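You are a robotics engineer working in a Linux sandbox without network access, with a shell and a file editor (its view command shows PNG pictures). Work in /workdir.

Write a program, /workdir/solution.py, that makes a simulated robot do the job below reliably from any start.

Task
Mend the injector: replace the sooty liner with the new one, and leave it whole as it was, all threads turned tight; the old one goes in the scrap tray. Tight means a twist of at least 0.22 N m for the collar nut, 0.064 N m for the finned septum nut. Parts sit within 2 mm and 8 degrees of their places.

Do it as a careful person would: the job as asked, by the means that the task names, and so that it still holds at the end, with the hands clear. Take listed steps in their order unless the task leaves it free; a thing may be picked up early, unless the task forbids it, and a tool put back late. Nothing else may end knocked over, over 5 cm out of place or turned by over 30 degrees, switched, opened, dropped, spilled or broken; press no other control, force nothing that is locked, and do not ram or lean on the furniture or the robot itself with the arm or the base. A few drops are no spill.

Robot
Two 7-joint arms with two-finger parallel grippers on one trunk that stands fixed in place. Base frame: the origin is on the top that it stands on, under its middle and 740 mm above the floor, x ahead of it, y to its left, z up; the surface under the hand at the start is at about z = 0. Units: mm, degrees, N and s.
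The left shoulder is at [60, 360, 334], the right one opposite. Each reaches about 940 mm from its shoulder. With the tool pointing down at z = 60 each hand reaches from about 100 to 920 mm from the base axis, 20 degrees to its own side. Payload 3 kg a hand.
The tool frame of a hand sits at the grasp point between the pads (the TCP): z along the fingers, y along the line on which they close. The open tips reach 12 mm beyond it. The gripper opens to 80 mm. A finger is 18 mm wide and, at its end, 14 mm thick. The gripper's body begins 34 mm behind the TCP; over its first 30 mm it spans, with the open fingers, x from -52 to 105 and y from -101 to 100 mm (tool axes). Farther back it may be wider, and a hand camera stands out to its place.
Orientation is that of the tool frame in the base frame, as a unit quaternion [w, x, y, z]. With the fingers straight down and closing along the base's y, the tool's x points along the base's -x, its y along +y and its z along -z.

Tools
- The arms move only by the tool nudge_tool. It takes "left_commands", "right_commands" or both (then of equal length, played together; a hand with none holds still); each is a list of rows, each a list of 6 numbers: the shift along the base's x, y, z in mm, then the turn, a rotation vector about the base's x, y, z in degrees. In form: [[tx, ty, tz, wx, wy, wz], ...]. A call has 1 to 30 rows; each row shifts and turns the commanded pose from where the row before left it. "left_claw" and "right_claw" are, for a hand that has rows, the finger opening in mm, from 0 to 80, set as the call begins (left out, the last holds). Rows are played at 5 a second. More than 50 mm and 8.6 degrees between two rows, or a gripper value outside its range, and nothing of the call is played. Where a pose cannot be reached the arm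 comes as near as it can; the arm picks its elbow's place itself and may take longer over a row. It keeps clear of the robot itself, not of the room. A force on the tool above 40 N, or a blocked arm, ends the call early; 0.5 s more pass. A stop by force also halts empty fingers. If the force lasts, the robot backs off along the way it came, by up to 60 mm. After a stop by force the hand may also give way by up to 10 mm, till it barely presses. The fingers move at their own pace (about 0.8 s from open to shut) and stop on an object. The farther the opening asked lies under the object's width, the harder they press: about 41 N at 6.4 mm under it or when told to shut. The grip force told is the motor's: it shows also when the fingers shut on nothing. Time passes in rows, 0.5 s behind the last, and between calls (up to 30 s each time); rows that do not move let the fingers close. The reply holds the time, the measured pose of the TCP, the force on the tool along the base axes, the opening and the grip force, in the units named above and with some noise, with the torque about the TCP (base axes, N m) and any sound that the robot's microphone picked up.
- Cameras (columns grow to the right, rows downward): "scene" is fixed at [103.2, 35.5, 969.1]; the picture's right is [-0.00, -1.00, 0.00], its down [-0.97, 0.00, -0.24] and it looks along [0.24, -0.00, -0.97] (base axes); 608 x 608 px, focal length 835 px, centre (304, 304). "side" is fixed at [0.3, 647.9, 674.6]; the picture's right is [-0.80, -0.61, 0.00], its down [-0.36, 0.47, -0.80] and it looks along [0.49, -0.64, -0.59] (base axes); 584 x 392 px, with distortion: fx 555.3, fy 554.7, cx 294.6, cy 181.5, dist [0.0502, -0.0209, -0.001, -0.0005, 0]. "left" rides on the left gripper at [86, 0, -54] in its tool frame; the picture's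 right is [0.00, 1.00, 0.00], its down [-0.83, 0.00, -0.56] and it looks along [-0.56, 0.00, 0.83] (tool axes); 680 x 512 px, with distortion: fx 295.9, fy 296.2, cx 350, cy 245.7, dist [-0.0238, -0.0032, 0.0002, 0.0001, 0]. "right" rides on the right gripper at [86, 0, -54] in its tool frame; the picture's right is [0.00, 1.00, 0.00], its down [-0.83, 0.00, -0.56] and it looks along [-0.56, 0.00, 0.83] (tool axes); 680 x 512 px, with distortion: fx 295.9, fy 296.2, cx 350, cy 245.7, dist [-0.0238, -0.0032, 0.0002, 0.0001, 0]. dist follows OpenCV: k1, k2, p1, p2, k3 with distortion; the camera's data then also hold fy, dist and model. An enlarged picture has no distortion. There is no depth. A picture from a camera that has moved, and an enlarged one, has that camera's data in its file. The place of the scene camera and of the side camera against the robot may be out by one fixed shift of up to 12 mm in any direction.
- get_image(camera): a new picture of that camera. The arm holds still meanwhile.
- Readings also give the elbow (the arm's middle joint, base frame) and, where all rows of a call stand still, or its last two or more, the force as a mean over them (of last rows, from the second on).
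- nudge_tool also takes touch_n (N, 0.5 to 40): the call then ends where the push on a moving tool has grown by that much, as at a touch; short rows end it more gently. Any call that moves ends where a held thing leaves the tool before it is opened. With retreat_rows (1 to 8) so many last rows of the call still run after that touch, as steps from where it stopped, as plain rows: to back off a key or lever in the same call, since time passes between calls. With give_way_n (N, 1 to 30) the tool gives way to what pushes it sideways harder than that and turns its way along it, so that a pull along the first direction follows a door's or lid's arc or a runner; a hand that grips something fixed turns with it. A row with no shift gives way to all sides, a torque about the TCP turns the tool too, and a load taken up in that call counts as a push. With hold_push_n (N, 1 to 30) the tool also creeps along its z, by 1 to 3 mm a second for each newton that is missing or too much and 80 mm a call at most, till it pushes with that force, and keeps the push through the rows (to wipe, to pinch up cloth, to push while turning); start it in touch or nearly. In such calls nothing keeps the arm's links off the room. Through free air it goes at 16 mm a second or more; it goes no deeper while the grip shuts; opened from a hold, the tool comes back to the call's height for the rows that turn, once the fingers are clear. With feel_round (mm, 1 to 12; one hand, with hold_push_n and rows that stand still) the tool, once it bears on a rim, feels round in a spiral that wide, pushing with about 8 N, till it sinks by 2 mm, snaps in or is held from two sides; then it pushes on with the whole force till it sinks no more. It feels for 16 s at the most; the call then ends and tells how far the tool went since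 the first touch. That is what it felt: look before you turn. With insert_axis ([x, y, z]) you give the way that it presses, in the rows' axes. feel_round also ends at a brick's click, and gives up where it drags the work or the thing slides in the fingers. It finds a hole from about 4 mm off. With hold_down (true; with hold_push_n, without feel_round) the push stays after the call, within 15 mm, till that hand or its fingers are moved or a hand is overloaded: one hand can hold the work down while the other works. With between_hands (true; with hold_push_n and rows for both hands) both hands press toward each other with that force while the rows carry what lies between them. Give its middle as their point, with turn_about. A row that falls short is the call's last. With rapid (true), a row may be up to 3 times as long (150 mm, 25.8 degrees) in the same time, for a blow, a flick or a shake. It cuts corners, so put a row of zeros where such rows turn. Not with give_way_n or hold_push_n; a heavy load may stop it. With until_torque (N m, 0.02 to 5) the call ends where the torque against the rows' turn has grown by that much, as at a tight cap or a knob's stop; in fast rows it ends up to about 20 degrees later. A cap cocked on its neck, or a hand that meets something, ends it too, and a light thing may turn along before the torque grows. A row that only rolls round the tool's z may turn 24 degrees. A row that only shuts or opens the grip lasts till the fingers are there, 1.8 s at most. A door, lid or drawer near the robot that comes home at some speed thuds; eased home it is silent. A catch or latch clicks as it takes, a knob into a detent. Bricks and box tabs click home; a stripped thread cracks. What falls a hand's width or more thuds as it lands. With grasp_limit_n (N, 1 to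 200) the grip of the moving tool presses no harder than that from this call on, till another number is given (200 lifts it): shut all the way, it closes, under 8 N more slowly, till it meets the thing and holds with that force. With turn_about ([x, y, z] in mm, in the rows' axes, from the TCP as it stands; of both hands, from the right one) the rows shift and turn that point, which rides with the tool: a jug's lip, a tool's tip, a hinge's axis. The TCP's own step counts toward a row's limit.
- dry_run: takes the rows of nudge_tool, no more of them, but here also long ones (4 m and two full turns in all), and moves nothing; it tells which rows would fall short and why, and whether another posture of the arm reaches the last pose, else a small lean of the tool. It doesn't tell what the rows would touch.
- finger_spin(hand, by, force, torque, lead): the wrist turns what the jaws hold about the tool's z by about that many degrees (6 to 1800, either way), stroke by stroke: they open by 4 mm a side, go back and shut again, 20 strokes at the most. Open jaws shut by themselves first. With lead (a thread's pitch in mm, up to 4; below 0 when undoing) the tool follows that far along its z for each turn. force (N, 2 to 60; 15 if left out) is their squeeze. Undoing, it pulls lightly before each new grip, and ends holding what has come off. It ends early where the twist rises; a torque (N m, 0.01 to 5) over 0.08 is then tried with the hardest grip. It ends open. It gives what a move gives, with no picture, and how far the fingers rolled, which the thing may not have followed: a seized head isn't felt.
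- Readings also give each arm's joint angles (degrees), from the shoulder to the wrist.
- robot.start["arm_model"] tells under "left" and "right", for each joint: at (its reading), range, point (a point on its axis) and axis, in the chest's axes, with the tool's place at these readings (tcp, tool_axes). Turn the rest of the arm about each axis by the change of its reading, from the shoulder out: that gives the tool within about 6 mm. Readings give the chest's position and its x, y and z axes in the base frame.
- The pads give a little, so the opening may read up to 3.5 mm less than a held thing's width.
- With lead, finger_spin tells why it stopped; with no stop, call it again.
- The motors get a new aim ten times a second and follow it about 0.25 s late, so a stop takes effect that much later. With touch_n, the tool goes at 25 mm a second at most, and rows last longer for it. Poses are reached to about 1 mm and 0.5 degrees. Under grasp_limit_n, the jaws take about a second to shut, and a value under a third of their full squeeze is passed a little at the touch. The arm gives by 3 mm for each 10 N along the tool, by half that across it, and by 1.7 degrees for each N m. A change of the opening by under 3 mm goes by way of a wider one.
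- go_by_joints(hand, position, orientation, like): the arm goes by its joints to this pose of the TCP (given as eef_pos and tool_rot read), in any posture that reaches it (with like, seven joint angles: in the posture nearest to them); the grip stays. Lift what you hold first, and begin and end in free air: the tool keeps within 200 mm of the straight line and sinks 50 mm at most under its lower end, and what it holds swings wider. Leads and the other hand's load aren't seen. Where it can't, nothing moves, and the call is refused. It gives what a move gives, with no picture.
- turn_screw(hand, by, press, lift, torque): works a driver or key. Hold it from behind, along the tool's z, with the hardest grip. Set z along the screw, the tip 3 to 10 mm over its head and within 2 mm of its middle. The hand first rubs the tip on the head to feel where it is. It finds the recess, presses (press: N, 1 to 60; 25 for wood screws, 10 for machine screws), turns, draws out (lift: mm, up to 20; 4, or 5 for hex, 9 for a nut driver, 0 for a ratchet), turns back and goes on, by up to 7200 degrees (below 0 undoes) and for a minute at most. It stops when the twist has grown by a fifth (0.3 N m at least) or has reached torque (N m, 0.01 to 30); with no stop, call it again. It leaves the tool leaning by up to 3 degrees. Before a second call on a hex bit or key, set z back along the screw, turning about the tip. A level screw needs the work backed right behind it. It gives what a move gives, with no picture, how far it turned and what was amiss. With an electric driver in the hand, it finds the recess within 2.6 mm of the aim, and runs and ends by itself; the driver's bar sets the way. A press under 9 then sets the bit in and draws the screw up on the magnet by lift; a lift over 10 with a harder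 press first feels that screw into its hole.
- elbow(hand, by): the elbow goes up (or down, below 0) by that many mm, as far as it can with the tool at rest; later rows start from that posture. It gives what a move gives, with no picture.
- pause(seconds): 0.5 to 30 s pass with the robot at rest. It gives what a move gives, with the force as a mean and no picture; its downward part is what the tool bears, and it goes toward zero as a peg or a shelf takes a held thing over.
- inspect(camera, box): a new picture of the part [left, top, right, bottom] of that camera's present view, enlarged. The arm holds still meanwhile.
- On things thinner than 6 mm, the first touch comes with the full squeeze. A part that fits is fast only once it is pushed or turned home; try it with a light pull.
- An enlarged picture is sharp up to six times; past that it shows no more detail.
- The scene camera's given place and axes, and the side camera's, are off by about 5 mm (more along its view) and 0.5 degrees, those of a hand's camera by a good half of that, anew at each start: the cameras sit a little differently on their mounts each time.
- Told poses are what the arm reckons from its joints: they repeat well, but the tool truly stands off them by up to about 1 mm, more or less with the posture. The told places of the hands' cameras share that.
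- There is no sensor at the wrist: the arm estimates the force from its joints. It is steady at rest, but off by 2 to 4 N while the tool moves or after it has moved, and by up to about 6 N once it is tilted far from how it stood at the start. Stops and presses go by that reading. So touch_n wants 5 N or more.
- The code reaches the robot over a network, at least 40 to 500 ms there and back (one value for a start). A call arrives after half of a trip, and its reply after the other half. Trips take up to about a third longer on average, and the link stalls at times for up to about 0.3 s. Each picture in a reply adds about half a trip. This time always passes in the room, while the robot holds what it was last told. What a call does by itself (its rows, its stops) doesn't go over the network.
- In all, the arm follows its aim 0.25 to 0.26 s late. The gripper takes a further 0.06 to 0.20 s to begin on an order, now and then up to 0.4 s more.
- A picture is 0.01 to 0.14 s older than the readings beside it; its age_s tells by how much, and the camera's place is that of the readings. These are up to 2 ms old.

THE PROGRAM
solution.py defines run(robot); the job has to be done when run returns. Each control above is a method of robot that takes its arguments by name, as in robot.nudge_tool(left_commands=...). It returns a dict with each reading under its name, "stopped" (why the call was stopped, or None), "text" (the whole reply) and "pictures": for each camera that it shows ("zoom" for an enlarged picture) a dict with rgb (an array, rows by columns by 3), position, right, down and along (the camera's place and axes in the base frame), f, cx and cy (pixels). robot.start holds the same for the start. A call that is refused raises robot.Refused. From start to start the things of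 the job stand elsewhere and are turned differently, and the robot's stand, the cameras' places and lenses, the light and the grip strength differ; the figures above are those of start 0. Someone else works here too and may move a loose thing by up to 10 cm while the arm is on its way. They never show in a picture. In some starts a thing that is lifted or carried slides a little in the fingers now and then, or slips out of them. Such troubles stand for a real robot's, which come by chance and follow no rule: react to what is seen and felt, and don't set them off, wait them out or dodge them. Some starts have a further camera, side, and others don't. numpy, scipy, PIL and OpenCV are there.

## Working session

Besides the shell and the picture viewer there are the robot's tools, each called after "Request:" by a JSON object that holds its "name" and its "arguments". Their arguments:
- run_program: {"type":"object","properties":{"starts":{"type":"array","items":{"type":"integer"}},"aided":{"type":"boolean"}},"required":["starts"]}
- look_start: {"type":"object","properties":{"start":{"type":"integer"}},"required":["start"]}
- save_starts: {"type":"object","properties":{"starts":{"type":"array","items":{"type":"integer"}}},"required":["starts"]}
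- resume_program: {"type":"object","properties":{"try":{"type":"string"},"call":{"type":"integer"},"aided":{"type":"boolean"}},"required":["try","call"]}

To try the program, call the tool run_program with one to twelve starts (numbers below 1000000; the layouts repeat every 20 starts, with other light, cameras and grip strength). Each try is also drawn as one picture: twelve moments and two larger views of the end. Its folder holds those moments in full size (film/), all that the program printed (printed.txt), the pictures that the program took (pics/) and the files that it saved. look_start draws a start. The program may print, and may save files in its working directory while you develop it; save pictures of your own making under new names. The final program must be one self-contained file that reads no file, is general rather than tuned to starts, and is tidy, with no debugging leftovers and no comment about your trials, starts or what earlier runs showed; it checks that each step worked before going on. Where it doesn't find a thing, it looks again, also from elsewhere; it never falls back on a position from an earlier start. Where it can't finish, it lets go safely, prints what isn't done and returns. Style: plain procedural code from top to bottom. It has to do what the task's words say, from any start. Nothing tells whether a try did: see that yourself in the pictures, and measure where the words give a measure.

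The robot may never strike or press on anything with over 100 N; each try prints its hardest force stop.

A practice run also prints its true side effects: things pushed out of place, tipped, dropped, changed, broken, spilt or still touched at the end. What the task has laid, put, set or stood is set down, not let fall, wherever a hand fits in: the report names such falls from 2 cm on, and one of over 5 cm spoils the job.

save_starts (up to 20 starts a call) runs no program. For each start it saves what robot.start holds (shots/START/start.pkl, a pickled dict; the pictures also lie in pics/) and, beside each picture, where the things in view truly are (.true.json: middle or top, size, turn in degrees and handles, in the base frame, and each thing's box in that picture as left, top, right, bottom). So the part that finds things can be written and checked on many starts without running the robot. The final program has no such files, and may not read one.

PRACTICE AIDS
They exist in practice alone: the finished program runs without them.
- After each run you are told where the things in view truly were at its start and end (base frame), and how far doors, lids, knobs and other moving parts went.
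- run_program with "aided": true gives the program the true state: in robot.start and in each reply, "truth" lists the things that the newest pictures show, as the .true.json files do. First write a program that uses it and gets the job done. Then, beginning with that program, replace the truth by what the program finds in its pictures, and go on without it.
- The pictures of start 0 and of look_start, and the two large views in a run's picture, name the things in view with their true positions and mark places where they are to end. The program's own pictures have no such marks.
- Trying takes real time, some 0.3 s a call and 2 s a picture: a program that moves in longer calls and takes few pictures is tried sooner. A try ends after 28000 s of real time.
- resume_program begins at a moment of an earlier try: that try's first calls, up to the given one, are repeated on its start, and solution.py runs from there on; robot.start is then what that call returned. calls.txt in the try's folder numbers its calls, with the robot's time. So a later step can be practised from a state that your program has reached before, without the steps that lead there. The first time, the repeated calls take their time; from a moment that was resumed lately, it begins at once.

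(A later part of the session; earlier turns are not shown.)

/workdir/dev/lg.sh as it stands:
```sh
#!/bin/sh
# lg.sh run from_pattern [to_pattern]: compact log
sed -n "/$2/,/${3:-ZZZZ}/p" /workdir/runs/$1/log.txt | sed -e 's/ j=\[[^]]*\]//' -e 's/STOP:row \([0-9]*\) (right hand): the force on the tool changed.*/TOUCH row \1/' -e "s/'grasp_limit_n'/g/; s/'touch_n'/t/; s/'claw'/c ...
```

View /workdir/runs/028_start416/film.png

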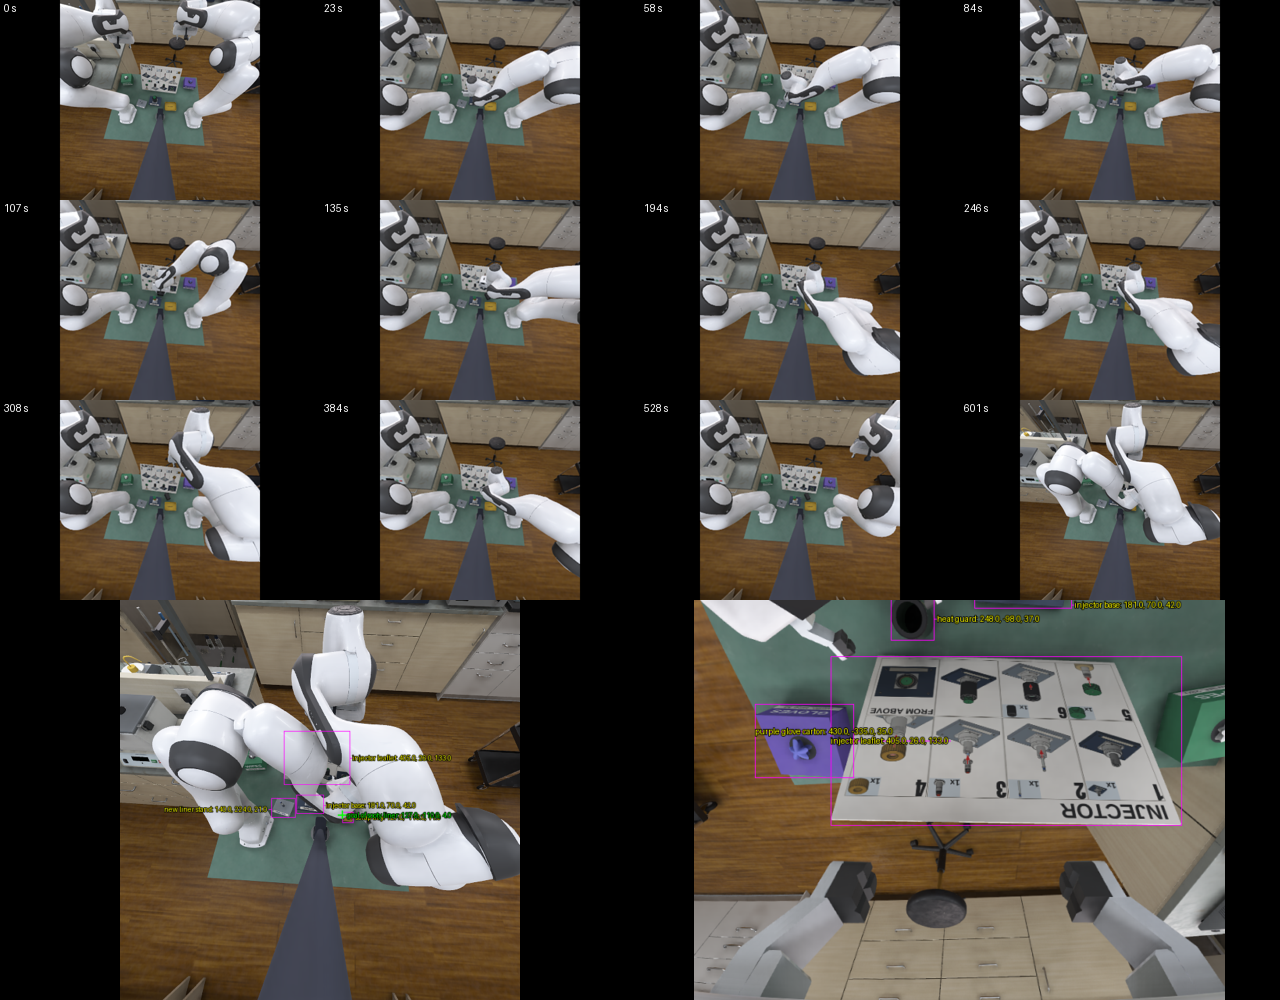

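```bash
cd /workdir; W=150 dev/lg.sh 028_start416 '> take_guard_off' | grep -v 'fit_lying' | awk '/dry/{n++; if(n%12!=1) next} {print}' | head -150
```

```text
> take_guard_off
 #37 t=55.4 [0.0,0.0,92.0,0.0] -> p=[239.0,-69.7,191.6] y=8.1 F=[0.4,-3.0,0.6] Tz=-0.18 o=80.1 g=0.0  
 #38 t=58.2 [-48.8,168.6,-0.6,66.0] -> p=[191.1,99.1,190.0] y=74.5 F=[0.7,-2.3,-0.9] Tz=0.03 o=80.1 g=0.0  
 #39 pic0 right [0,0,680,512]
 < find_plate view injector [182.0,70.0] 150 = ([182.0,70.0],84.00)
 #40 pic1 right [257,131,447,273]
 < find_opening view nut [182.0,70.0] 131 15 = [181.95,70.02]
 > choose_spot guard
  #41 dry every row is in reach
 < choose_spot = ([240.0,-70.0],8.17)
 #42 pic2 right [0,0,680,512]
 < guard_shows view [181.95,70.02] = False
 > fetch guard 207
  > recover_guard
   #43 t=62.1 [0.0,0.0,25.0,0.0] -> p=[191.2,98.6,215.3] y=74.3 F=[1.3,-1.1,1.8] Tz=-0.22 o=80.1 g=0.0  
   #44 pic3 scene [0,0,608,608]
   < find_plate view guard [300.0,0.0] 600 = None
   #45 t=64.9 l [0.0,0.0,-0.1,0.0] -> p=[399.8,490.4,420.3] y=20.6 F=[0.7,-0.6,-2.2] Tz=-0.14 o=80.1 g=0.0  
   #46 t=66.0 l [0.2,-0.4,-0.3,0.3] -> p=[400.1,489.3,420.4] y=20.6 F=[1.8,-1.3,-1.7] Tz=-0.11 o=80.1 g=0.1  
   #47 t=67.1 [0.0,0.0,34.4,0.0] -> p=[190.7,99.2,250.1] y=74.3 F=[0.1,-1.4,0.1] Tz=-0.16 o=80.1 g=0.1  
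   #48 t=70.7 [239.3,-529.2,169.9,-85.0] -> p=[429.9,-430.3,419.0] y=-10.8 F=[0.4,-2.7,-0.9] Tz=0.01 o=80.1 g=0.0  
   #49 pic4 scene [0,0,608,608]
   < find_plate view guard [300.0,0.0] 600 = ([289.0,20.0],81.00)
   > stand_guard_up [289.0,20.0]
    #51 t=76.0 [-140.9,450.3,0.0,69.7]{c: 80} -> p=[288.6,21.0,419.1] y=59.0 F=[1.1,-3.5,0.2] Tz=-0.09 o=80.1 g=0.1  
    #52 t=78.0 [0.4,-1.0,-204.1,-0.1]{c: 80} -> p=[289.3,19.2,215.2] y=58.8 F=[2.1,-2.3,1.0] Tz=0.07 o=80.1 g=0.1  
    #53 pic5 right [0,0,680,512]
    < find_opening view guard [289.0,20.0] 74 70 = None
    < find_plate view guard [289.0,20.0] 100 = ([274.0,12.0],84.00)
    > examine_guard [274.0,12.0]
     #54 t=80.6 [0.0,0.0,0.0,111.3] -> p=[289.9,19.0,214.8] y=170.7 F=[0.2,-2.5,0.3] Tz=-0.02 o=80.1 g=0.0  
     #55 pic6 right [245,96,474,268]
     < find_plate view guard [274.0,12.0] 30 = ([273.0,7.0],84.00)
     #56 t=83.5 [0.0,0.0,0.0,-110.6] -> p=[289.4,19.0,215.2] y=59.2 F=[0.2,-1.8,-0.3] Tz=0.07 o=80.1 g=0.2  
     #57 pic7 right [240,57,483,240]
     < find_plate view guard [274.0,12.0] 30 = ([274.0,12.0],84.00)
     #58 t=86.4 [0.0,0.0,0.0,-69.1] -> p=[289.3,19.4,215.3] y=-9.8 F=[0.7,-1.4,-1.1] Tz=0.04 o=80.1 g=0.1  
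     #59 pic8 right [215,57,459,240]
     < find_plate view guard [274.0,12.0] 30 = ([275.0,8.0],86.00)
     #60 t=89.2 [0.0,0.0,0.0,69.8] -> p=[289.1,19.4,215.0] y=60.9 F=[1.1,-2.4,0.4] Tz=-0.14 o=80.1 g=0.0  
    < examine_guard = [275.95,9.24,26.55,84.88]
    > right_guard [275.95,9.24,26.55,84.88]
     < best_path ((([278.01,32.15,215.0],R),([278.01,32.15,215.0],R),([278.01,32.15,30.55],R)),(([275.95,9.24,215.0],R),([275.95,9.24,215.0],R),([275.
     < best_path ((([240.0,-70.0,215.0],R),([240.0,-70.0,215.0],R),([240.0,-70.0,47.0],R),([227.87,-89.54,215.0],R)),(([240.0,-70.0,215.0],R),([240.0,
     #63 t=92.9 [-13.1,-10.2,0.0,-66.0] -> p=[276.2,9.1,215.4] y=-6.1 F=[0.7,-2.4,-0.7] Tz=0.05 o=80.1 g=0.0  
     > take [275.95,9.24] 48.55 -5.12 74 25
      #64 t=94.6 [-0.2,0.1,0.0,0.9]{c: 80} -> p=[275.7,9.2,215.2] y=-5.0 F=[0.4,-4.8,-0.4] Tz=-0.09 o=80.1 g=0.1  
      #65 t=101.5 [0.2,0.0,-146.0,-0.0]{t: 6} -> p=[275.7,9.2,67.9] y=-5.0 F=[1.5,-2.7,1.4] Tz=0.1 o=80.1 g=0.0  
      #66 t=102.9 [0.0,0.0,-14.6,-0.0]{t: 6} -> p=[275.7,9.7,53.6] y=-5.0 F=[0.5,-2.2,2.0] Tz=0.19 o=80.1 g=0.1  
      #67 t=104.0 [0.3,-0.5,-3.1,-0.1]{t: 6} -> p=[276.1,8.7,50.3] y=-5.2 F=[-0.4,-3.7,2.0] Tz=0.02 o=80.1 g=0.0  
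      #68 t=105.0 [-0.1,0.5,-1.8,0.0]{t: 6} -> p=[275.7,9.5,48.6] y=-5.0 F=[-0.4,-3.8,0.9] Tz=0.03 o=80.1 g=0.0  
      #69 t=107.0 [0.0,0.0,0.0,0.0]{g: 25,c: 0} -> p=[275.7,9.7,48.7] y=-5.2 F=[-0.1,-3.9,0.1] Tz=-0.07 o=73.6 g=21.3  
     < take = True
     #70 t=110.3 [0.0,0.0,166.3,0.0] -> p=[275.7,9.6,215.4] y=-5.2 F=[0.2,-1.6,-0.6] Tz=0.02 o=73.6 g=22.1  
     #71 t=114.4 [-35.7,-79.6,-0.4,121.1] -> p=[241.0,-70.2,215.0] y=118.4 F=[0.5,-1.4,-0.9] Tz=-0.18 o=73.6 g=21.2  
     > set_down [240.0,-70.0] 47.00 118.17 74 50
      #72 t=116.1 [-1.0,0.2,0.0,-0.2] -> p=[240.3,-70.6,215.3] y=118.2 F=[2.1,-2.6,-1.3] Tz=0.2 o=73.6 g=21.2  
      #73 t=118.3 [-0.3,0.6,-133.3,-0.1] -> p=[239.9,-69.6,82.3] y=118.4 F=[2.1,-2.1,-2.3] Tz=0.29 o=73.6 g=21.9  
      #74 t=121.1 [0.1,-0.4,-41.3,-0.2]{t: 6} -> p=[240.4,-69.3,48.4] y=118.2 F=[1.7,-2.2,-0.8] Tz=0.16 o=73.6 g=21.9 TOUCH row 9
      #75 t=122.4 [0.0,0.0,0.0,0.0]{c: 80} -> p=[240.3,-69.3,48.3] y=118.2 F=[1.4,-2.3,-0.4] Tz=0.11 o=80.1 g=0.1  
      #76 t=123.6 [0.0,0.0,20.7,0.0] -> p=[240.0,-69.4,69.0] y=117.9 F=[1.5,-1.8,-1.9] Tz=-0.01 o=80.1 g=0.0  
      #77 t=126.1 [0.0,0.0,0.0,0.0]{g: 10,c: 64} -> p=[240.0,-69.3,69.2] y=118.1 F=[1.8,-2.7,-1.1] Tz=0.13 o=65.0 g=0.1  
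     < set_down = True
     #78 t=128.2 [0.0,0.0,145.8,0.0] -> p=[239.6,-69.1,215.7] y=118.2 F=[2.2,-2.0,-0.1] Tz=0.0 o=65.0 g=0.1  
     #79 t=129.8 [0.0,0.0,-0.7,0.0]{c: 80} -> p=[240.2,-69.3,214.2] y=118.2 F=[2.4,-1.8,0.8] Tz=-0.07 o=79.8 g=0.0  
    < right_guard = [240.0,-70.0]
    #81 t=132.7 [-0.2,-0.7,0.8,-60.0]{c: 80} -> p=[240.0,-70.0,215.2] y=57.9 F=[1.6,-2.4,-1.2] Tz=-0.01 o=79.8 g=0.0  
    #82 pic9 right [0,0,680,512]
    < find_opening view guard [240.0,-70.0] 74 70 = None
    < find_plate view guard [240.0,-70.0] 100 = ([246.0,-70.0],26.00)
    > examine_guard [246.0,-70.0]
     #83 t=135.2 [0.0,0.0,0.0,109.4] -> p=[239.7,-70.8,214.5] y=167.9 F=[-0.3,-1.5,0.8] Tz=0.01 o=79.8 g=0.1  
     #84 pic10 right [227,69,467,250]
     < find_plate view guard [246.0,-70.0] 30 = ([242.0,-71.0],27.00)
     #85 t=138.3 [0.0,0.0,0.0,-110.6] -> p=[240.4,-70.0,214.9] y=56.5 F=[0.6,-2.5,0.7] Tz=-0.03 o=79.8 g=0.1  
     #86 pic11 right [227,82,461,258]
     < find_plate view guard [246.0,-70.0] 30 = ([247.0,-69.0],27.00)
     #87 t=141.0 [0.0,0.0,0.0,-69.1] -> p=[240.7,-70.1,214.9] y=-12.5 F=[-0.4,-2.7,-0.1] Tz=0.02 o=79.8 g=0.0  
     #88 pic12 right [234,84,467,260]
     < find_plate view guard [246.0,-70.0] 30 = ([247.0,-72.0],27.00)
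     #89 t=143.5 [0.0,0.0,0.0,69.8] -> p=[240.2,-69.7,214.9] y=58.2 F=[0.8,-2.8,-0.4] Tz=0.18 o=79.8 g=0.1  
    < examine_guard = [243.21,-71.56,25.98,207.65]
    > right_guard [243.21,-71.56,25.98,207.65]
     < best_path ((([222.84,-82.23,215.0],R),([222.84,-82.23,215.0],R),([222.84,-82.23,29.98],R)),(([243.21,-71.56,215.0],R),([243.21,-71.56,215.0],R)
     < best_path ((([226.82,-91.24,215.0],R),([226.82,-91.24,215.0],R),([226.82,-91.24,29.0],R),([227.87,-89.54,215.0],R)),(([239.2,-94.99,215.0],R),(
     #94 t=146.8 [-19.1,-13.5,0.1,-30.5] -> p=[221.3,-84.1,214.5] y=27.0 F=[1.8,-2.7,-0.4] Tz=0.03 o=79.8 g=0.0  
     > take [221.06,-83.16] 29.98 387.65 50 25
      #95 t=148.3 [-0.2,0.9,0.0,0.7]{c: 70} -> p=[220.3,-82.7,214.5] y=27.7 F=[-0.3,-1.8,0.5] Tz=-0.1 o=71.0 g=0.0  
      #96 t=155.2 [0.6,-0.4,-148.8,-0.0]{t: 6} -> p=[220.6,-83.3,65.2] y=27.7 F=[0.3,-1.1,0.5] Tz=0.21 o=71.0 g=0.0  
      #97 t=157.3 [0.1,-0.1,-29.8,-0.0]{t: 6} -> p=[220.5,-83.6,34.9] y=27.7 F=[1.2,-2.7,0.0] Tz=0.18 o=71.0 g=0.0  
      #98 t=158.4 [0.6,0.4,-2.9,-0.0]{t: 6} -> p=[220.9,-82.8,31.9] y=27.5 F=[0.0,-2.8,-0.2] Tz=0.28 o=71.0 g=0.2  
      #99 t=159.5 [0.2,-0.4,-1.9,0.1]{t: 6} -> p=[221.2,-82.7,30.7] y=28.1 F=[0.2,-2.9,1.0] Tz=0.21 o=71.0 g=0.0  
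      #100 t=161.3 [0.0,0.0,0.0,0.0]{g: 25,c: 0} -> p=[221.3,-82.8,30.6] y=28.1 F=[0.5,-3.0,0.4] Tz=0.19 o=50.2 g=23.2  
     < take = True
     #101 t=165.0 [0.0,0.0,184.4,0.0] -> p=[221.5,-83.0,214.9] y=27.7 F=[1.4,-2.8,-0.8] Tz=0.0 o=50.2 g=22.7  
     #102 t=166.1 [-3.5,1.2,0.1,0.5] -> p=[217.5,-81.8,214.9] y=28.6 F=[1.4,-2.3,-1.8] Tz=-0.12 o=50.2 g=22.6  
     > set_down [217.96,-81.8] 29.00 388.17 50 50
      #103 t=167.2 [0.5,-0.0,0.0,-0.4] -> p=[218.9,-81.7,214.8] y=28.0 F=[0.7,-3.7,-1.6] Tz=-0.01 o=50.2 g=22.7  
      #104 t=170.3 [-0.9,-0.1,-150.8,0.2] -> p=[217.4,-81.7,63.6] y=28.0 F=[1.1,-2.9,-2.1] Tz=-0.03 o=50.2 g=22.4  
      #105 t=173.0 [0.6,-0.1,-40.6,0.2]{t: 6} -> p=[218.7,-82.0,30.2] y=28.0 F=[1.0,-2.0,3.5] Tz=0.13 o=50.2 g=22.5 TOUCH row 9
      #106 t=174.4 [0.0,0.0,0.0,0.0]{c: 75} -> p=[218.7,-81.9,30.1] y=28.0 F=[1.3,-2.1,0.7] Tz=0.07 o=75.1 g=0.0  
      #107 t=175.8 [0.0,0.0,38.9,0.0] -> p=[218.8,-81.6,68.8] y=28.5 F=[2.0,-3.1,0.5] Tz=-0.15 o=75.1 g=0.1  
      #108 t=179.7 [0.0,0.0,0.0,0.0]{g: 10,c: 40} -> p=[218.7,-81.6,68.6] y=28.5 F=[1.7,-3.0,0.2] Tz=-0.25 o=40.3 g=0.1  
     < set_down = True
     #109 t=181.8 [0.0,0.0,146.4,0.0] -> p=[217.5,-82.4,215.4] y=28.5 F=[1.5,-2.0,-0.2] Tz=-0.14 o=40.3 g=0.0  
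     #110 t=183.4 [0.0,0.0,-0.4,0.0]{c: 80} -> p=[218.0,-81.7,215.0] y=28.5 F=[1.6,-3.6,0.9] Tz=-0.08 o=80.1 g=0.1  
    < right_guard = [240.0,-70.0]
    #112 t=185.4 [22.0,11.7,0.0,29.7]{c: 80} -> p=[240.3,-70.0,215.4] y=58.2 F=[0.2,-2.3,-0.6] Tz=0.16 o=80.1 g=0.1  
    #113 pic13 right [0,0,680,512]
    < find_opening view guard [240.0,-70.0] 74 70 = None
    < find_plate view guard [240.0,-70.0] 100 = ([244.0,-68.0],26.00)
    > examine_guard [244.0,-68.0]
     #114 t=188.0 [0.0,0.0,0.0,109.6] -> p=[239.9,-70.0,215.4] y=168.2 F=[2.0,-2.5,0.8] Tz=0.2 o=80.1 g=0.0  
     #115 pic14 right [228,73,466,252]
     < find_plate view guard [244.0,-68.0] 30 = ([240.0,-70.0],27.00)
     #116 t=190.9 [0.0,0.0,0.0,-110.4] -> p=[240.3,-69.8,215.0] y=56.9 F=[1.6,-4.0,0.1] Tz=0.15 o=80.1 g=0.1  
     #117 pic15 right [230,83,464,259]
     < find_plate view guard [244.0,-68.0] 30 = ([244.0,-68.0],26.00)
     #118 t=193.6 [0.0,0.0,0.0,-69.1] -> p=[240.1,-70.3,215.2] y=-11.9 F=[1.5,-0.8,0.7] Tz=-0.08 o=80.1 g=0.0  
     #119 pic16 right [236,81,470,258]
     < find_plate view guard [244.0,-68.0] 30 = ([245.0,-70.0],27.00)
     #120 t=196.3 [0.0,0.0,0.0,69.7] -> p=[240.3,-70.2,215.0] y=58.0 F=[0.3,-2.3,-0.4] Tz=0.06 o=80.1 g=0.0  
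    < examine_guard = [240.52,-70.38,25.83,207.49]
    > right_guard [240.52,-70.38,25.83,207.49]
     < best_path ((([220.12,-80.99,215.0],R),([220.12,-80.99,215.0],R),([220.12,-80.99,29.83],R)),(([240.52,-70.38,215.0],R),([240.52,-70.38,215.0],R)
     #123 dry right hand would fall short: row 1,2,3,4,5,6 (row 1: the arm would meet the robot's body; short by 140.0 mm and 52.0 degrees; another po
     < best_path ((([226.82,-91.24,215.0],R),([226.82,-91.24,215.0],R),([226.82,-91.24,29.0],R),([227.87,-89.54,215.0],R)),(([239.2,-94.99,215.0],R),(
     #125 t=199.7 [-22.0,-11.7,0.0,-30.5] -> p=[218.3,-81.7,215.0] y=27.1 F=[2.7,-1.8,-0.5] Tz=0.05 o=80.1 g=0.1  
     > take [218.34,-81.92] 29.83 387.49 50 25
      #126 t=201.3 [0.0,-0.2,0.0,0.4]{c: 70} -> p=[218.1,-81.7,214.6] y=27.8 F=[2.6,-1.2,-0.4] Tz=0.17 o=71.0 g=0.1  
      #127 t=208.2 [0.2,-0.2,-149.0,-0.2]{t: 6} -> p=[218.3,-81.6,64.3] y=27.5 F=[0.9,-2.4,0.1] Tz=0.07 o=71.0 g=0.0  
      #128 t=210.2 [0.0,-0.0,-29.8,-0.0]{t: 6} -> p=[218.0,-81.5,34.9] y=27.5 F=[1.3,-3.1,1.5] Tz=0.12 o=71.0 g=0.0  
      #129 t=211.3 [0.3,-0.4,-3.1,-0.1]{t: 6} -> p=[219.1,-82.6,31.8] y=27.5 F=[0.1,-1.9,0.9] Tz=0.07 o=71.0 g=0.0  
      #130 t=212.3 [-0.8,0.7,-2.0,-0.1]{t: 6} -> p=[217.7,-81.6,29.8] y=27.7 F=[0.3,-2.0,0.9] Tz=0.17 o=71.0 g=0.0  
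      #131 t=214.7 [0.0,0.0,0.0,0.0]{g: 25,c: 0} -> p=[217.7,-81.5,29.7] y=27.0 F=[0.1,-1.6,0.7] Tz=0.2 o=50.2 g=21.0  
     < take = True
     #132 t=218.2 [0.0,0.0,185.3,0.0] -> p=[217.4,-81.9,216.2] y=27.1 F=[1.7,-2.9,-0.7] Tz=-0.12 o=50.2 g=20.7  
     #133 t=219.2 [0.6,0.1,-1.2,1.1] -> p=[218.0,-81.9,214.7] y=28.4 F=[0.8,-2.9,-0.6] Tz=-0.04 o=50.2 g=20.8  
     > set_down [217.96,-81.8] 29.00 388.17 50 50
      #134 t=220.3 [-0.0,0.1,0.0,-0.2] -> p=[218.0,-82.0,214.7] y=28.4 F=[0.8,-3.0,-0.8] Tz=-0.01 o=50.2 g=20.8  
      #135 t=222.8 [-0.0,0.2,-150.7,-0.2] -> p=[218.6,-81.0,64.6] y=27.9 F=[1.4,-1.3,1.0] Tz=0.22 o=50.2 g=21.0  
      #136 t=225.5 [-0.6,-0.8,-41.6,0.3]{t: 6} -> p=[217.8,-82.4,29.7] y=28.1 F=[-0.6,-2.6,1.4] Tz=0.09 o=50.2 g=20.5 TOUCH row 9
      #137 t=226.9 [0.0,0.0,0.0,0.0]{c: 75} -> p=[217.9,-82.4,29.6] y=28.0 F=[0.1,-2.6,0.8] Tz=0.05 o=75.1 g=0.0  
      #138 t=228.2 [0.0,0.0,39.4,0.0] -> p=[217.9,-82.8,69.4] y=28.0 F=[0.1,-2.9,1.1] Tz=0.03 o=75.1 g=0.0  
      #139 t=232.0 [0.0,0.0,0.0,0.0]{g: 10,c: 40} -> p=[217.7,-82.1,68.9] y=28.0 F=[0.7,-3.3,0.2] Tz=-0.1 o=42.1 g=0.1  
     < set_down = True
     #140 t=234.6 [0.0,0.0,146.1,0.0] -> p=[217.0,-82.2,215.0] y=28.0 F=[0.5,-0.8,1.3] Tz=-0.11 o=45.0 g=0.0  
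     #141 t=236.2 [0.0,0.0,0.0,0.0]{c: 80} -> p=[217.0,-82.2,215.0] y=28.0 F=[0.7,-0.7,1.3] Tz=-0.06 o=79.8 g=0.2  
    < right_guard = [240.0,-70.0]
    #143 t=238.2 [23.0,12.2,0.0,30.2]{c: 80} -> p=[240.3,-69.7,214.6] y=58.7 F=[0.9,-0.9,0.8] Tz=0.13 o=79.8 g=0.1  
```

```bash
cd /workdir; W=170 dev/lg.sh 028_start416 '#143 ' | grep -v 'fit_lying' | grep -v '^ *#[0-9]* pic' | grep -E '^ *[<>!]| l \[|reach|short' | cut -c1-170 | awk '/dry/{n++; if(n%6!=1) next} {print}' | head -150
```

```text
    < find_opening view guard [240.0,-70.0] 74 70 = None
    < find_plate view guard [240.0,-70.0] 100 = ([243.0,-68.0],27.00)
    > examine_guard [243.0,-68.0]
     < find_plate view guard [243.0,-68.0] 30 = ([238.0,-70.0],28.00)
     < find_plate view guard [243.0,-68.0] 30 = ([244.0,-68.0],27.00)
     < find_plate view guard [243.0,-68.0] 30 = ([243.0,-71.0],28.00)
    < examine_guard = [240.05,-70.3,25.93,208.22]
    > right_guard [240.05,-70.3,25.93,208.22]
     #152 dry every row is in reach
     < best_path ((([219.78,-81.17,215.0],R),([219.78,-81.17,215.0],R),([219.78,-81.17,29.93],R)),(([240.05,-70.3,215.0],R),([240.05,-70.3,215.0],R),([240.05,-70.3,29.93]
     < best_path ((([226.82,-91.24,215.0],R),([226.82,-91.24,215.0],R),([226.82,-91.24,29.0],R),([227.87,-89.54,215.0],R)),(([239.2,-94.99,215.0],R),([239.2,-94.99,215.0]
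     > take [218.02,-82.12] 29.93 388.22 50 25
     < take = True
     > set_down [217.96,-81.8] 29.00 388.17 50 50
     < set_down = True
    < right_guard = [240.0,-70.0]
   < stand_guard_up = False
   > stand_guard_up [289.0,20.0]
    #176 t=297.3 l [-111.2,-469.5,0.0,-76.7]{c: 80} -> p=[289.2,20.2,420.3] y=-56.3 F=[0.6,-0.9,-0.9] Tz=-0.03 o=80.1 g=0.1  
    #177 t=299.4 l [-0.2,-0.2,-205.3,0.3]{c: 80} -> p=[289.1,20.7,215.1] y=-56.1 F=[1.2,-1.5,-0.1] Tz=0.07 o=80.1 g=0.1  
    < find_opening view guard [289.0,20.0] 74 70 = None
    < find_plate view guard [289.0,20.0] 100 = None
   < stand_guard_up = False
   #179 t=301.1 l [0.0,0.0,34.9,0.0] -> p=[289.0,21.1,249.4] y=-56.2 F=[1.7,-2.0,-1.3] Tz=0.03 o=80.1 g=0.0  
   #180 t=304.4 l [111.0,468.9,170.6,77.1] -> p=[399.2,490.2,420.1] y=21.3 F=[2.0,-2.2,0.1] Tz=0.07 o=80.1 g=0.0  
   < find_plate view guard [300.0,0.0] 600 = None
   < find_plate view guard [300.0,0.0] 600 = ([241.0,-70.0],28.00)
   > stand_guard_up [241.0,-70.0]
    < find_opening view guard [241.0,-70.0] 74 70 = None
    < find_plate view guard [241.0,-70.0] 100 = ([243.0,-68.0],26.00)
    > examine_guard [243.0,-68.0]
     < find_plate view guard [243.0,-68.0] 30 = ([239.0,-70.0],28.00)
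     < find_plate view guard [243.0,-68.0] 30 = ([243.0,-68.0],27.00)
     < find_plate view guard [243.0,-68.0] 30 = ([243.0,-71.0],27.00)
    < examine_guard = [239.97,-70.42,25.82,208.05]
    > right_guard [239.97,-70.42,25.82,208.05]
     #196 dry every row is in reach
     < best_path ((([219.67,-81.24,215.0],R),([219.67,-81.24,215.0],R),([219.67,-81.24,29.82],R)),(([239.97,-70.42,215.0],R),([239.97,-70.42,215.0],R),([239.97,-70.42,29.
     < best_path ((([226.82,-91.24,215.0],R),([226.82,-91.24,215.0],R),([226.82,-91.24,29.0],R),([227.87,-89.54,215.0],R)),(([239.2,-94.99,215.0],R),([239.2,-94.99,215.0]
     > take [217.91,-82.18] 29.82 388.05 50 25
     < take = True
     > set_down [217.96,-81.8] 29.00 388.17 50 50
     < set_down = True
    < right_guard = [240.0,-70.0]
    < find_opening view guard [240.0,-70.0] 74 70 = None
    < find_plate view guard [240.0,-70.0] 100 = ([244.0,-67.0],27.00)
    > examine_guard [244.0,-67.0]
     < find_plate view guard [244.0,-67.0] 30 = ([239.0,-69.0],28.00)
     < find_plate view guard [244.0,-67.0] 30 = ([244.0,-67.0],27.00)
     < find_plate view guard [244.0,-67.0] 30 = ([244.0,-69.0],28.00)
    < examine_guard = [239.73,-69.24,25.87,208.2]
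    > right_guard [239.73,-69.24,25.87,208.2]
     < best_path ((([219.46,-80.11,215.0],R),([219.46,-80.11,215.0],R),([219.46,-80.11,29.87],R)),(([239.73,-69.24,215.0],R),([239.73,-69.24,215.0],R),([239.73,-69.24,29.
     #228 dry right hand would fall short: row 1,2,3,4,5,6 (row 1: the arm would meet the robot's body; short by 168.0 mm and 49.0 degrees; no clear posture re
     < best_path ((([226.82,-91.24,215.0],R),([226.82,-91.24,215.0],R),([226.82,-91.24,29.0],R),([227.87,-89.54,215.0],R)),(([239.2,-94.99,215.0],R),([239.2,-94.99,215.0]
     > take [217.7,-81.06] 29.87 388.20 50 25
     < take = True
     > set_down [217.96,-81.8] 29.00 388.17 50 50
     < set_down = True
    < right_guard = [240.0,-70.0]
    < find_opening view guard [240.0,-70.0] 74 70 = None
    < find_plate view guard [240.0,-70.0] 100 = ([243.0,-68.0],27.00)
    > examine_guard [243.0,-68.0]
     < find_plate view guard [243.0,-68.0] 30 = ([238.0,-70.0],28.00)
     < find_plate view guard [243.0,-68.0] 30 = ([243.0,-68.0],27.00)
     < find_plate view guard [243.0,-68.0] 30 = ([244.0,-70.0],28.00)
    < examine_guard = [239.53,-70.1,25.89,208.25]
    > right_guard [239.53,-70.1,25.89,208.25]
     < best_path ((([219.27,-80.99,215.0],R),([219.27,-80.99,215.0],R),([219.27,-80.99,29.89],R)),(([239.53,-70.1,215.0],R),([239.53,-70.1,215.0],R),([239.53,-70.1,29.89]
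     #260 dry right hand would fall short: row 1,2,3,4,5,6 (row 1: the arm would meet the robot's body; short by 139.0 mm and 51.0 degrees; no clear posture re
     < best_path ((([226.82,-91.24,215.0],R),([226.82,-91.24,215.0],R),([226.82,-91.24,29.0],R),([227.87,-89.54,215.0],R)),(([239.2,-94.99,215.0],R),([239.2,-94.99,215.0]
     > take [217.51,-81.93] 29.89 388.25 50 25
     < take = True
     > set_down [217.96,-81.8] 29.00 388.17 50 50
     < set_down = True
    < right_guard = [240.0,-70.0]
    < find_opening view guard [240.0,-70.0] 74 70 = None
    < find_plate view guard [240.0,-70.0] 100 = ([244.0,-67.0],27.00)
    > examine_guard [244.0,-67.0]
     < find_plate view guard [244.0,-67.0] 30 = ([239.0,-69.0],28.00)
     < find_plate view guard [244.0,-67.0] 30 = ([243.0,-68.0],27.00)
     < find_plate view guard [244.0,-67.0] 30 = ([243.0,-70.0],28.00)
    < examine_guard = [240.03,-69.85,25.78,208.12]
    > right_guard [240.03,-69.85,25.78,208.12]
     < best_path ((([219.74,-80.69,215.0],R),([219.74,-80.69,215.0],R),([219.74,-80.69,29.78],R)),(([240.03,-69.85,215.0],R),([240.03,-69.85,215.0],R),([240.03,-69.85,29.
     #292 dry every row is in reach
     < best_path ((([226.82,-91.24,215.0],R),([226.82,-91.24,215.0],R),([226.82,-91.24,29.0],R),([227.87,-89.54,215.0],R)),(([239.2,-94.99,215.0],R),([239.2,-94.99,215.0]
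     > take [217.98,-81.63] 29.78 388.12 50 25
     < take = True
     > set_down [217.96,-81.8] 29.00 388.17 50 50
     < set_down = True
    < right_guard = [240.0,-70.0]
   < stand_guard_up = False
   > stand_guard_up [241.0,-70.0]
    #313 t=532.7 l [-158.1,-560.1,0.0,-88.6]{c: 80} -> p=[240.7,-69.5,420.1] y=-67.4 F=[2.2,-0.9,1.7] Tz=0.04 o=80.1 g=0.0  
    #314 t=534.8 l [0.3,-0.5,-205.1,0.2]{c: 80} -> p=[241.2,-69.9,214.8] y=-67.2 F=[2.3,-1.8,-0.4] Tz=-0.08 o=80.1 g=0.0  
    < find_opening view guard [241.0,-70.0] 74 70 = None
    < find_plate view guard [241.0,-70.0] 100 = ([240.0,-76.0],28.00)
    > examine_guard [240.0,-76.0]
     #316 t=537.5 l [0.0,0.0,0.0,109.6] -> p=[241.5,-70.1,214.8] y=42.7 F=[1.9,-1.8,-1.6] Tz=-0.08 o=80.1 g=0.1  
     < find_plate view guard [240.0,-76.0] 30 = ([246.0,-65.0],28.00)
     #318 t=540.2 l [0.0,0.0,0.0,-110.3] -> p=[241.6,-69.7,214.9] y=-68.2 F=[1.1,-0.4,0.1] Tz=-0.02 o=80.1 g=0.1  
     < find_plate view guard [240.0,-76.0] 30 = ([241.0,-76.0],28.00)
     #320 t=542.7 l [0.0,0.0,0.0,-69.3] -> p=[241.6,-70.0,215.0] y=-137.3 F=[0.3,-1.0,-1.1] Tz=-0.21 o=80.1 g=0.0  
     < find_plate view guard [240.0,-76.0] 30 = ([240.0,-72.0],28.00)
     #322 t=545.2 l [0.0,0.0,0.0,69.7] -> p=[241.9,-69.8,215.0] y=-67.0 F=[2.1,-3.2,0.5] Tz=-0.11 o=80.1 g=0.0  
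    < examine_guard = [240.6,-72.43,26.35,208.49]
    > right_guard [240.6,-72.43,26.35,208.49]
     < best_path ((([220.39,-83.41,215.0],R),([220.39,-83.41,215.0],R),([220.39,-83.41,30.35],R)),(([240.6,-72.43,215.0],R),([240.6,-72.43,215.0],R),([240.6,-72.43,30.35]
     < best_path ((([248.29,209.37,215.0],R),([248.29,209.37,215.0],R),([248.29,209.37,65.0],R)),(([245.17,202.26,215.0],R),([245.17,202.26,215.0],R),([245.17,202.26,65.0
     #326 t=549.6 l [-21.5,-13.6,0.0,95.5] -> p=[220.4,-83.4,215.0] y=28.2 F=[2.9,-0.9,-1.3] Tz=-0.15 o=80.1 g=0.1  
     > take [220.39,-83.41] 30.35 388.49 50 25
      #327 t=550.9 l [-0.0,-0.0,0.0,0.3]{c: 70} -> p=[220.0,-83.1,215.4] y=28.6 F=[4.1,-1.3,0.4] Tz=0.09 o=69.9 g=0.0  
      #328 t=557.8 l [0.3,-0.3,-149.2,-0.1]{t: 6} -> p=[220.1,-82.6,65.1] y=28.7 F=[1.3,-3.3,0.7] Tz=0.15 o=69.9 g=0.0  
      #329 t=559.8 l [0.1,-0.1,-29.8,-0.0]{t: 6} -> p=[220.2,-83.2,34.9] y=28.7 F=[2.5,-1.2,2.6] Tz=0.07 o=69.9 g=0.0  
      #330 t=560.9 l [0.2,-0.2,-2.6,-0.2]{t: 6} -> p=[220.2,-83.3,32.5] y=28.1 F=[3.8,-0.3,-0.1] Tz=0.13 o=69.9 g=0.0  
      #331 t=561.9 l [0.2,-0.1,-2.2,0.4]{t: 6} -> p=[220.4,-83.2,30.4] y=28.7 F=[3.0,-0.8,-0.4] Tz=0.01 o=69.9 g=0.2  
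      #332 t=564.3 l [0.0,0.0,0.0,0.0]{g: 25,c: 0} -> p=[220.5,-83.3,30.3] y=28.6 F=[3.2,-0.4,-0.6] Tz=0.0 o=50.4 g=21.1  
     < take = True
     #333 t=567.8 l [0.0,0.0,184.7,0.0] -> p=[220.4,-83.0,215.2] y=28.6 F=[2.1,-2.1,-1.1] Tz=-0.01 o=50.4 g=21.7  
     #334 t=573.4 l [33.6,-11.5,-0.2,-186.9] -> p=[254.3,-94.5,214.7] y=-158.2 F=[2.7,-1.8,-1.6] Tz=-0.19 o=50.2 g=20.4  
     > set_down [253.97,-94.53] 65 -158.63 50 74
      #335 t=577.2 l [-0.3,-0.0,0.0,-0.3] -> p=[254.6,-94.6,215.0] y=-159.7 F=[3.9,-1.5,1.0] Tz=0.3 o=50.2 g=21.1  
      #336 t=579.2 l [-0.6,0.1,-115.0,0.2] -> p=[253.2,-94.7,99.5] y=-158.6 F=[5.0,-0.6,-0.3] Tz=0.3 o=50.2 g=20.7  
      #337 t=582.0 l [0.8,0.2,-40.5,0.1]{t: 6} -> p=[254.8,-94.8,65.1] y=-158.4 F=[5.8,-0.3,0.8] Tz=0.22 o=50.4 g=20.3 STOP:row 9 (left hand): the force on the tool chang
      #338 t=583.5 l [0.0,0.0,0.0,0.0]{c: 75} -> p=[254.7,-94.9,65.1] y=-158.1 F=[5.2,1.3,-0.8] Tz=-0.06 o=75.4 g=0.0  
      #339 t=584.7 l [0.0,0.0,27.9,0.0] -> p=[254.5,-94.6,93.7] y=-158.0 F=[4.6,-0.3,0.2] Tz=0.27 o=75.4 g=0.0  
      #340 t=587.9 l [0.0,0.0,0.0,0.0]{g: 10,c: 40} -> p=[254.7,-94.7,93.4] y=-158.0 F=[5.5,-1.1,-0.6] Tz=0.4 o=42.4 g=0.0  
     < set_down = True
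     #341 t=589.8 l [0.0,0.0,121.6,0.0] -> p=[254.3,-94.2,215.8] y=-158.1 F=[4.1,-2.1,-1.7] Tz=0.27 o=40.3 g=0.1  
     #342 t=591.4 l [0.0,0.0,-0.8,0.3]{c: 80} -> p=[254.6,-94.6,215.1] y=-158.8 F=[3.7,-2.6,1.5] Tz=0.35 o=80.1 g=0.1  ['left hand out of reach,approached as far as the a
    < right_guard = [240.0,-100.0]
   < stand_guard_up = False
   #344 t=592.8 l [0.0,0.0,34.9,0.0] -> p=[254.6,-94.6,215.1] y=-158.8 F=[3.6,-2.3,1.4] Tz=0.33 o=80.1 g=0.1  ['left hand out of reach,approached as far as the arm can: r
   #345 t=593.9 l [145.4,584.6,204.9,168.9] -> p=[254.6,-94.6,215.1] y=-158.8 F=[2.9,-2.5,1.9] Tz=0.31 o=80.1 g=0.0  ['left hand out of reach,approached as far as the arm
   #346 t=597.3 [-99.8,560.3,0.0,10.6] -> p=[357.2,-23.3,420.3] y=-3.0 F=[1.4,-1.4,-0.3] Tz=0.0 o=80.1 g=0.0  ['right hand out of reach,approached as far as the arm can: 
   #347 t=598.4 [-27.2,153.3,-40.3,3.0] -> p=[357.1,-23.3,420.3] y=-3.0 F=[1.7,-2.1,-0.2] Tz=0.12 o=80.1 g=0.1  ['right hand out of reach,approached as far as the arm can
  ! recover_guard RuntimeError("the hand can't reach the place it needs")
 ! fetch RuntimeError("the hand can't reach the place it needs")
! take_guard_off RuntimeError("the hand can't reach the place it needs")
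> let_go
#349 t=600.5 [0.0,0.0,-160.3,0.0] -> p=[357.2,-23.3,420.3] y=-3.0 F=[1.8,-2.1,0.1] Tz=0.12 o=80.1 g=0.1  ['right hand out of reach,approached as far as the arm can: row 1
```

```bash
cd /workdir; grep -E '^ *#(33[4-9]|34[0-9]) ' runs/028_start416/log.txt | cut -c1-700; grep -E '#(123|228) ' runs/028_start416/log.txt; grep -E '#(36|48|52|63|71|94|99|125|346) ' runs/028_start416/log.txt | cut -c1-200
```

```text
     #334 t=573.4 l [33.6, -11.5, -0.2, -186.9] -> p=[254.3, -94.5, 214.7] y=-158.2 j=[95, 1, -28, 137, 0, 42, -92] F=[2.7, -1.8, -1.6] Tz=-0.19 o=50.2 g=20.4  
      #335 t=577.2 l [-0.3, -0.0, 0.0, -0.3] -> p=[254.6, -94.6, 215.0] y=-159.7 j=[66, 16, 22, 126, -65, 85, -35] F=[3.9, -1.5, 1.0] Tz=0.3 o=50.2 g=21.1  
      #336 t=579.2 l [-0.6, 0.1, -115.0, 0.2] -> p=[253.2, -94.7, 99.5] y=-158.6 j=[67, 32, 19, 123, -70, 82, -23] F=[5.0, -0.6, -0.3] Tz=0.3 o=50.2 g=20.7  
      #337 t=582.0 l [0.8, 0.2, -40.5, 0.1]{'touch_n': 6} -> p=[254.8, -94.8, 65.1] y=-158.4 j=[68, 37, 18, 120, -72, 82, -21] F=[5.8, -0.3, 0.8] Tz=0.22 o=50.4 g=20.3 STOP:row 9 (left hand): the force on the tool changed by as much as was asked; the c 
      #338 t=583.5 l [0.0, 0.0, 0.0, 0.0]{'claw': 75} -> p=[254.7, -94.9, 65.1] y=-158.1 j=[68, 37, 18, 120, -72, 82, -20] F=[5.2, 1.3, -0.8] Tz=-0.06 o=75.4 g=0.0  
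      #339 t=584.7 l [0.0, 0.0, 27.9, 0.0] -> p=[254.5, -94.6, 93.7] y=-158.0 j=[68, 33, 19, 122, -71, 83, -23] F=[4.6, -0.3, 0.2] Tz=0.27 o=75.4 g=0.0  
      #340 t=587.9 l [0.0, 0.0, 0.0, 0.0]{'grasp_limit_n': 10, 'claw': 40} -> p=[254.7, -94.7, 93.4] y=-158.0 j=[68, 33, 19, 122, -71, 83, -23] F=[5.5, -1.1, -0.6] Tz=0.4 o=42.4 g=0.0  
     #341 t=589.8 l [0.0, 0.0, 121.6, 0.0] -> p=[254.3, -94.2, 215.8] y=-158.1 j=[65, 16, 22, 126, -65, 86, -34] F=[4.1, -2.1, -1.7] Tz=0.27 o=40.3 g=0.1  
     #342 t=591.4 l [0.0, 0.0, -0.8, 0.3]{'claw': 80} -> p=[254.6, -94.6, 215.1] y=-158.8 j=[64, 15, 22, 127, -63, 82, -36] F=[3.7, -2.6, 1.5] Tz=0.35 o=80.1 g=0.1  ['left hand out of reach, approached as far as the arm can: row 1 (row 1: the arm would meet the other arm; short by 0.0 mm and 3.0 degrees)']
    #343 dry left hand would fall short: row 1 (row 1: the arm would meet the other arm; short by 16.0 mm and 105.0 degrees; another posture of the arm reaches the
   #344 t=592.8 l [0.0, 0.0, 34.9, 0.0] -> p=[254.6, -94.6, 215.1] y=-158.8 j=[64, 15, 22, 127, -63, 82, -36] F=[3.6, -2.3, 1.4] Tz=0.33 o=80.1 g=0.1  ['left hand out of reach, approached as far as the arm can: row 1 (row 1: the arm would meet the other arm; short by 35.0 mm and 0.0 degrees)']
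   #345 t=593.9 l [145.4, 584.6, 204.9, 168.9] -> p=[254.6, -94.6, 215.1] y=-158.8 j=[64, 15, 22, 127, -63, 82, -36] F=[2.9, -2.5, 1.9] Tz=0.31 o=80.1 g=0.0  ['left hand out of reach, approached as far as the arm can: row 1 (row 1: the arm would meet the other arm; short by 0.0 mm and 8.0 degrees)']
   #346 t=597.3 r [-99.8, 560.3, 0.0, 10.6] -> p=[357.2, -23.3, 420.3] y=-3.0 j=[-30, -49, 58, 124, 40, 89, 18] F=[1.4, -1.4, -0.3] Tz=0.0 o=80.1 g=0.0  ['right hand out of reach, approached as far as the arm can: row 13 (row 13: the arm would meet the other arm; short by 22.0 mm and 0.0 degrees)']
   #347 t=598.4 r [-27.2, 153.3, -40.3, 3.0] -> p=[357.1, -23.3, 420.3] y=-3.0 j=[-30, -49, 58, 124, 40, 88, 18] F=[1.7, -2.1, -0.2] Tz=0.12 o=80.1 g=0.1  ['right hand out of reach, approached as far as the arm can: row 1 (row 1: the arm would meet the other arm; short by 32.0 mm and 1.0 degrees)']
 #348 t=599.5 r [0.0, 0.0, 0.0, 0.0]{'claw': 80} -> p=[357.2, -23.3, 420.3] y=-3.0 j=[-30, -49, 58, 124, 40, 88, 18] F=[1.6, -2.2, 0.2] Tz=0.13 o=80.1 g=0.1  
#349 t=600.5 r [0.0, 0.0, -160.3, 0.0] -> p=[357.2, -23.3, 420.3] y=-3.0 j=[-30, -49, 58, 124, 40, 88, 18] F=[1.8, -2.1, 0.1] Tz=0.12 o=80.1 g=0.1  ['right hand out of reach, approached as far as the arm can: row 1 (row 1: the arm would meet the other arm; short by 23.0 mm and 0.0 degrees)']
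     #123 dry right hand would fall short: row 1, 2, 3, 4, 5, 6 (row 1: the arm would meet the robot's body; short by 140.0 mm and 52.0 degrees; another posture of 
     #228 dry right hand would fall short: row 1, 2, 3, 4, 5, 6 (row 1: the arm would meet the robot's body; short by 168.0 mm and 49.0 degrees; no clear posture re
#36 t=53.9 r [0.0, 0.0, 0.0, 0.0]{'claw': 80} -> p=[239.4, -69.3, 99.0] y=8.1 j=[16, -3, 44, 166, 8, 16, 45] F=[0.6, -1.5, 0.8] Tz=0.15 o=80.1 g=0.1  
   #48 t=70.7 r [239.3, -529.2, 169.9, -85.0] -> p=[429.9, -430.3, 419.0] y=-10.8 j=[-9, -33, -2, 138, -1, 76, 1] F=[0.4, -2.7, -0.9] Tz=0.01 o=80.1 g=0.0  
    #52 t=78.0 r [0.4, -1.0, -204.1, -0.1]{'claw': 80} -> p=[289.3, 19.2, 215.2] y=58.8 j=[24, -9, 35, 146, 8, 41, -6] F=[2.1, -2.3, 1.0] Tz=0.07 o=80.1 g=0.1  
     #63 t=92.9 r [-13.1, -10.2, 0.0, -66.0] -> p=[276.2, 9.1, 215.4] y=-6.1 j=[18, -13, 43, 149, 13, 42, 56] F=[0.7, -2.4, -0.7] Tz=0.05 o=80.1 g=0.0  
     #71 t=114.4 r [-35.7, -79.6, -0.4, 121.1] -> p=[241.0, -70.2, 215.0] y=118.4 j=[35, -28, 26, 164, 17, 43, -73] F=[0.5, -1.4, -0.9] Tz=-0.18 o=73.6 g=21.2  
     #94 t=146.8 r [-19.1, -13.5, 0.1, -30.5] -> p=[221.3, -84.1, 214.5] y=27.0 j=[21, -40, 45, 166, 36, 50, 7] F=[1.8, -2.7, -0.4] Tz=0.03 o=79.8 g=0.0  
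      #99 t=159.5 r [0.2, -0.4, -1.9, 0.1]{'touch_n': 6} -> p=[221.2, -82.7, 30.7] y=28.1 j=[21, 17, 23, 161, -65, 7, 80] F=[0.2, -2.9, 1.0] Tz=0.21 o=71.0 g=0.0  
     #125 t=199.7 r [-22.0, -11.7, 0.0, -30.5] -> p=[218.3, -81.7, 215.0] y=27.1 j=[6, -53, 61, 164, 52, 62, -5] F=[2.7, -1.8, -0.5] Tz=0.05 o=80.1 g=0.1  
   #346 t=597.3 r [-99.8, 560.3, 0.0, 10.6] -> p=[357.2, -23.3, 420.3] y=-3.0 j=[-30, -49, 58, 124, 40, 89, 18] F=[1.4, -1.4, -0.3] Tz=0.0 o=80.1 g=0.0  ['right hand out of reach, approached as far as
```

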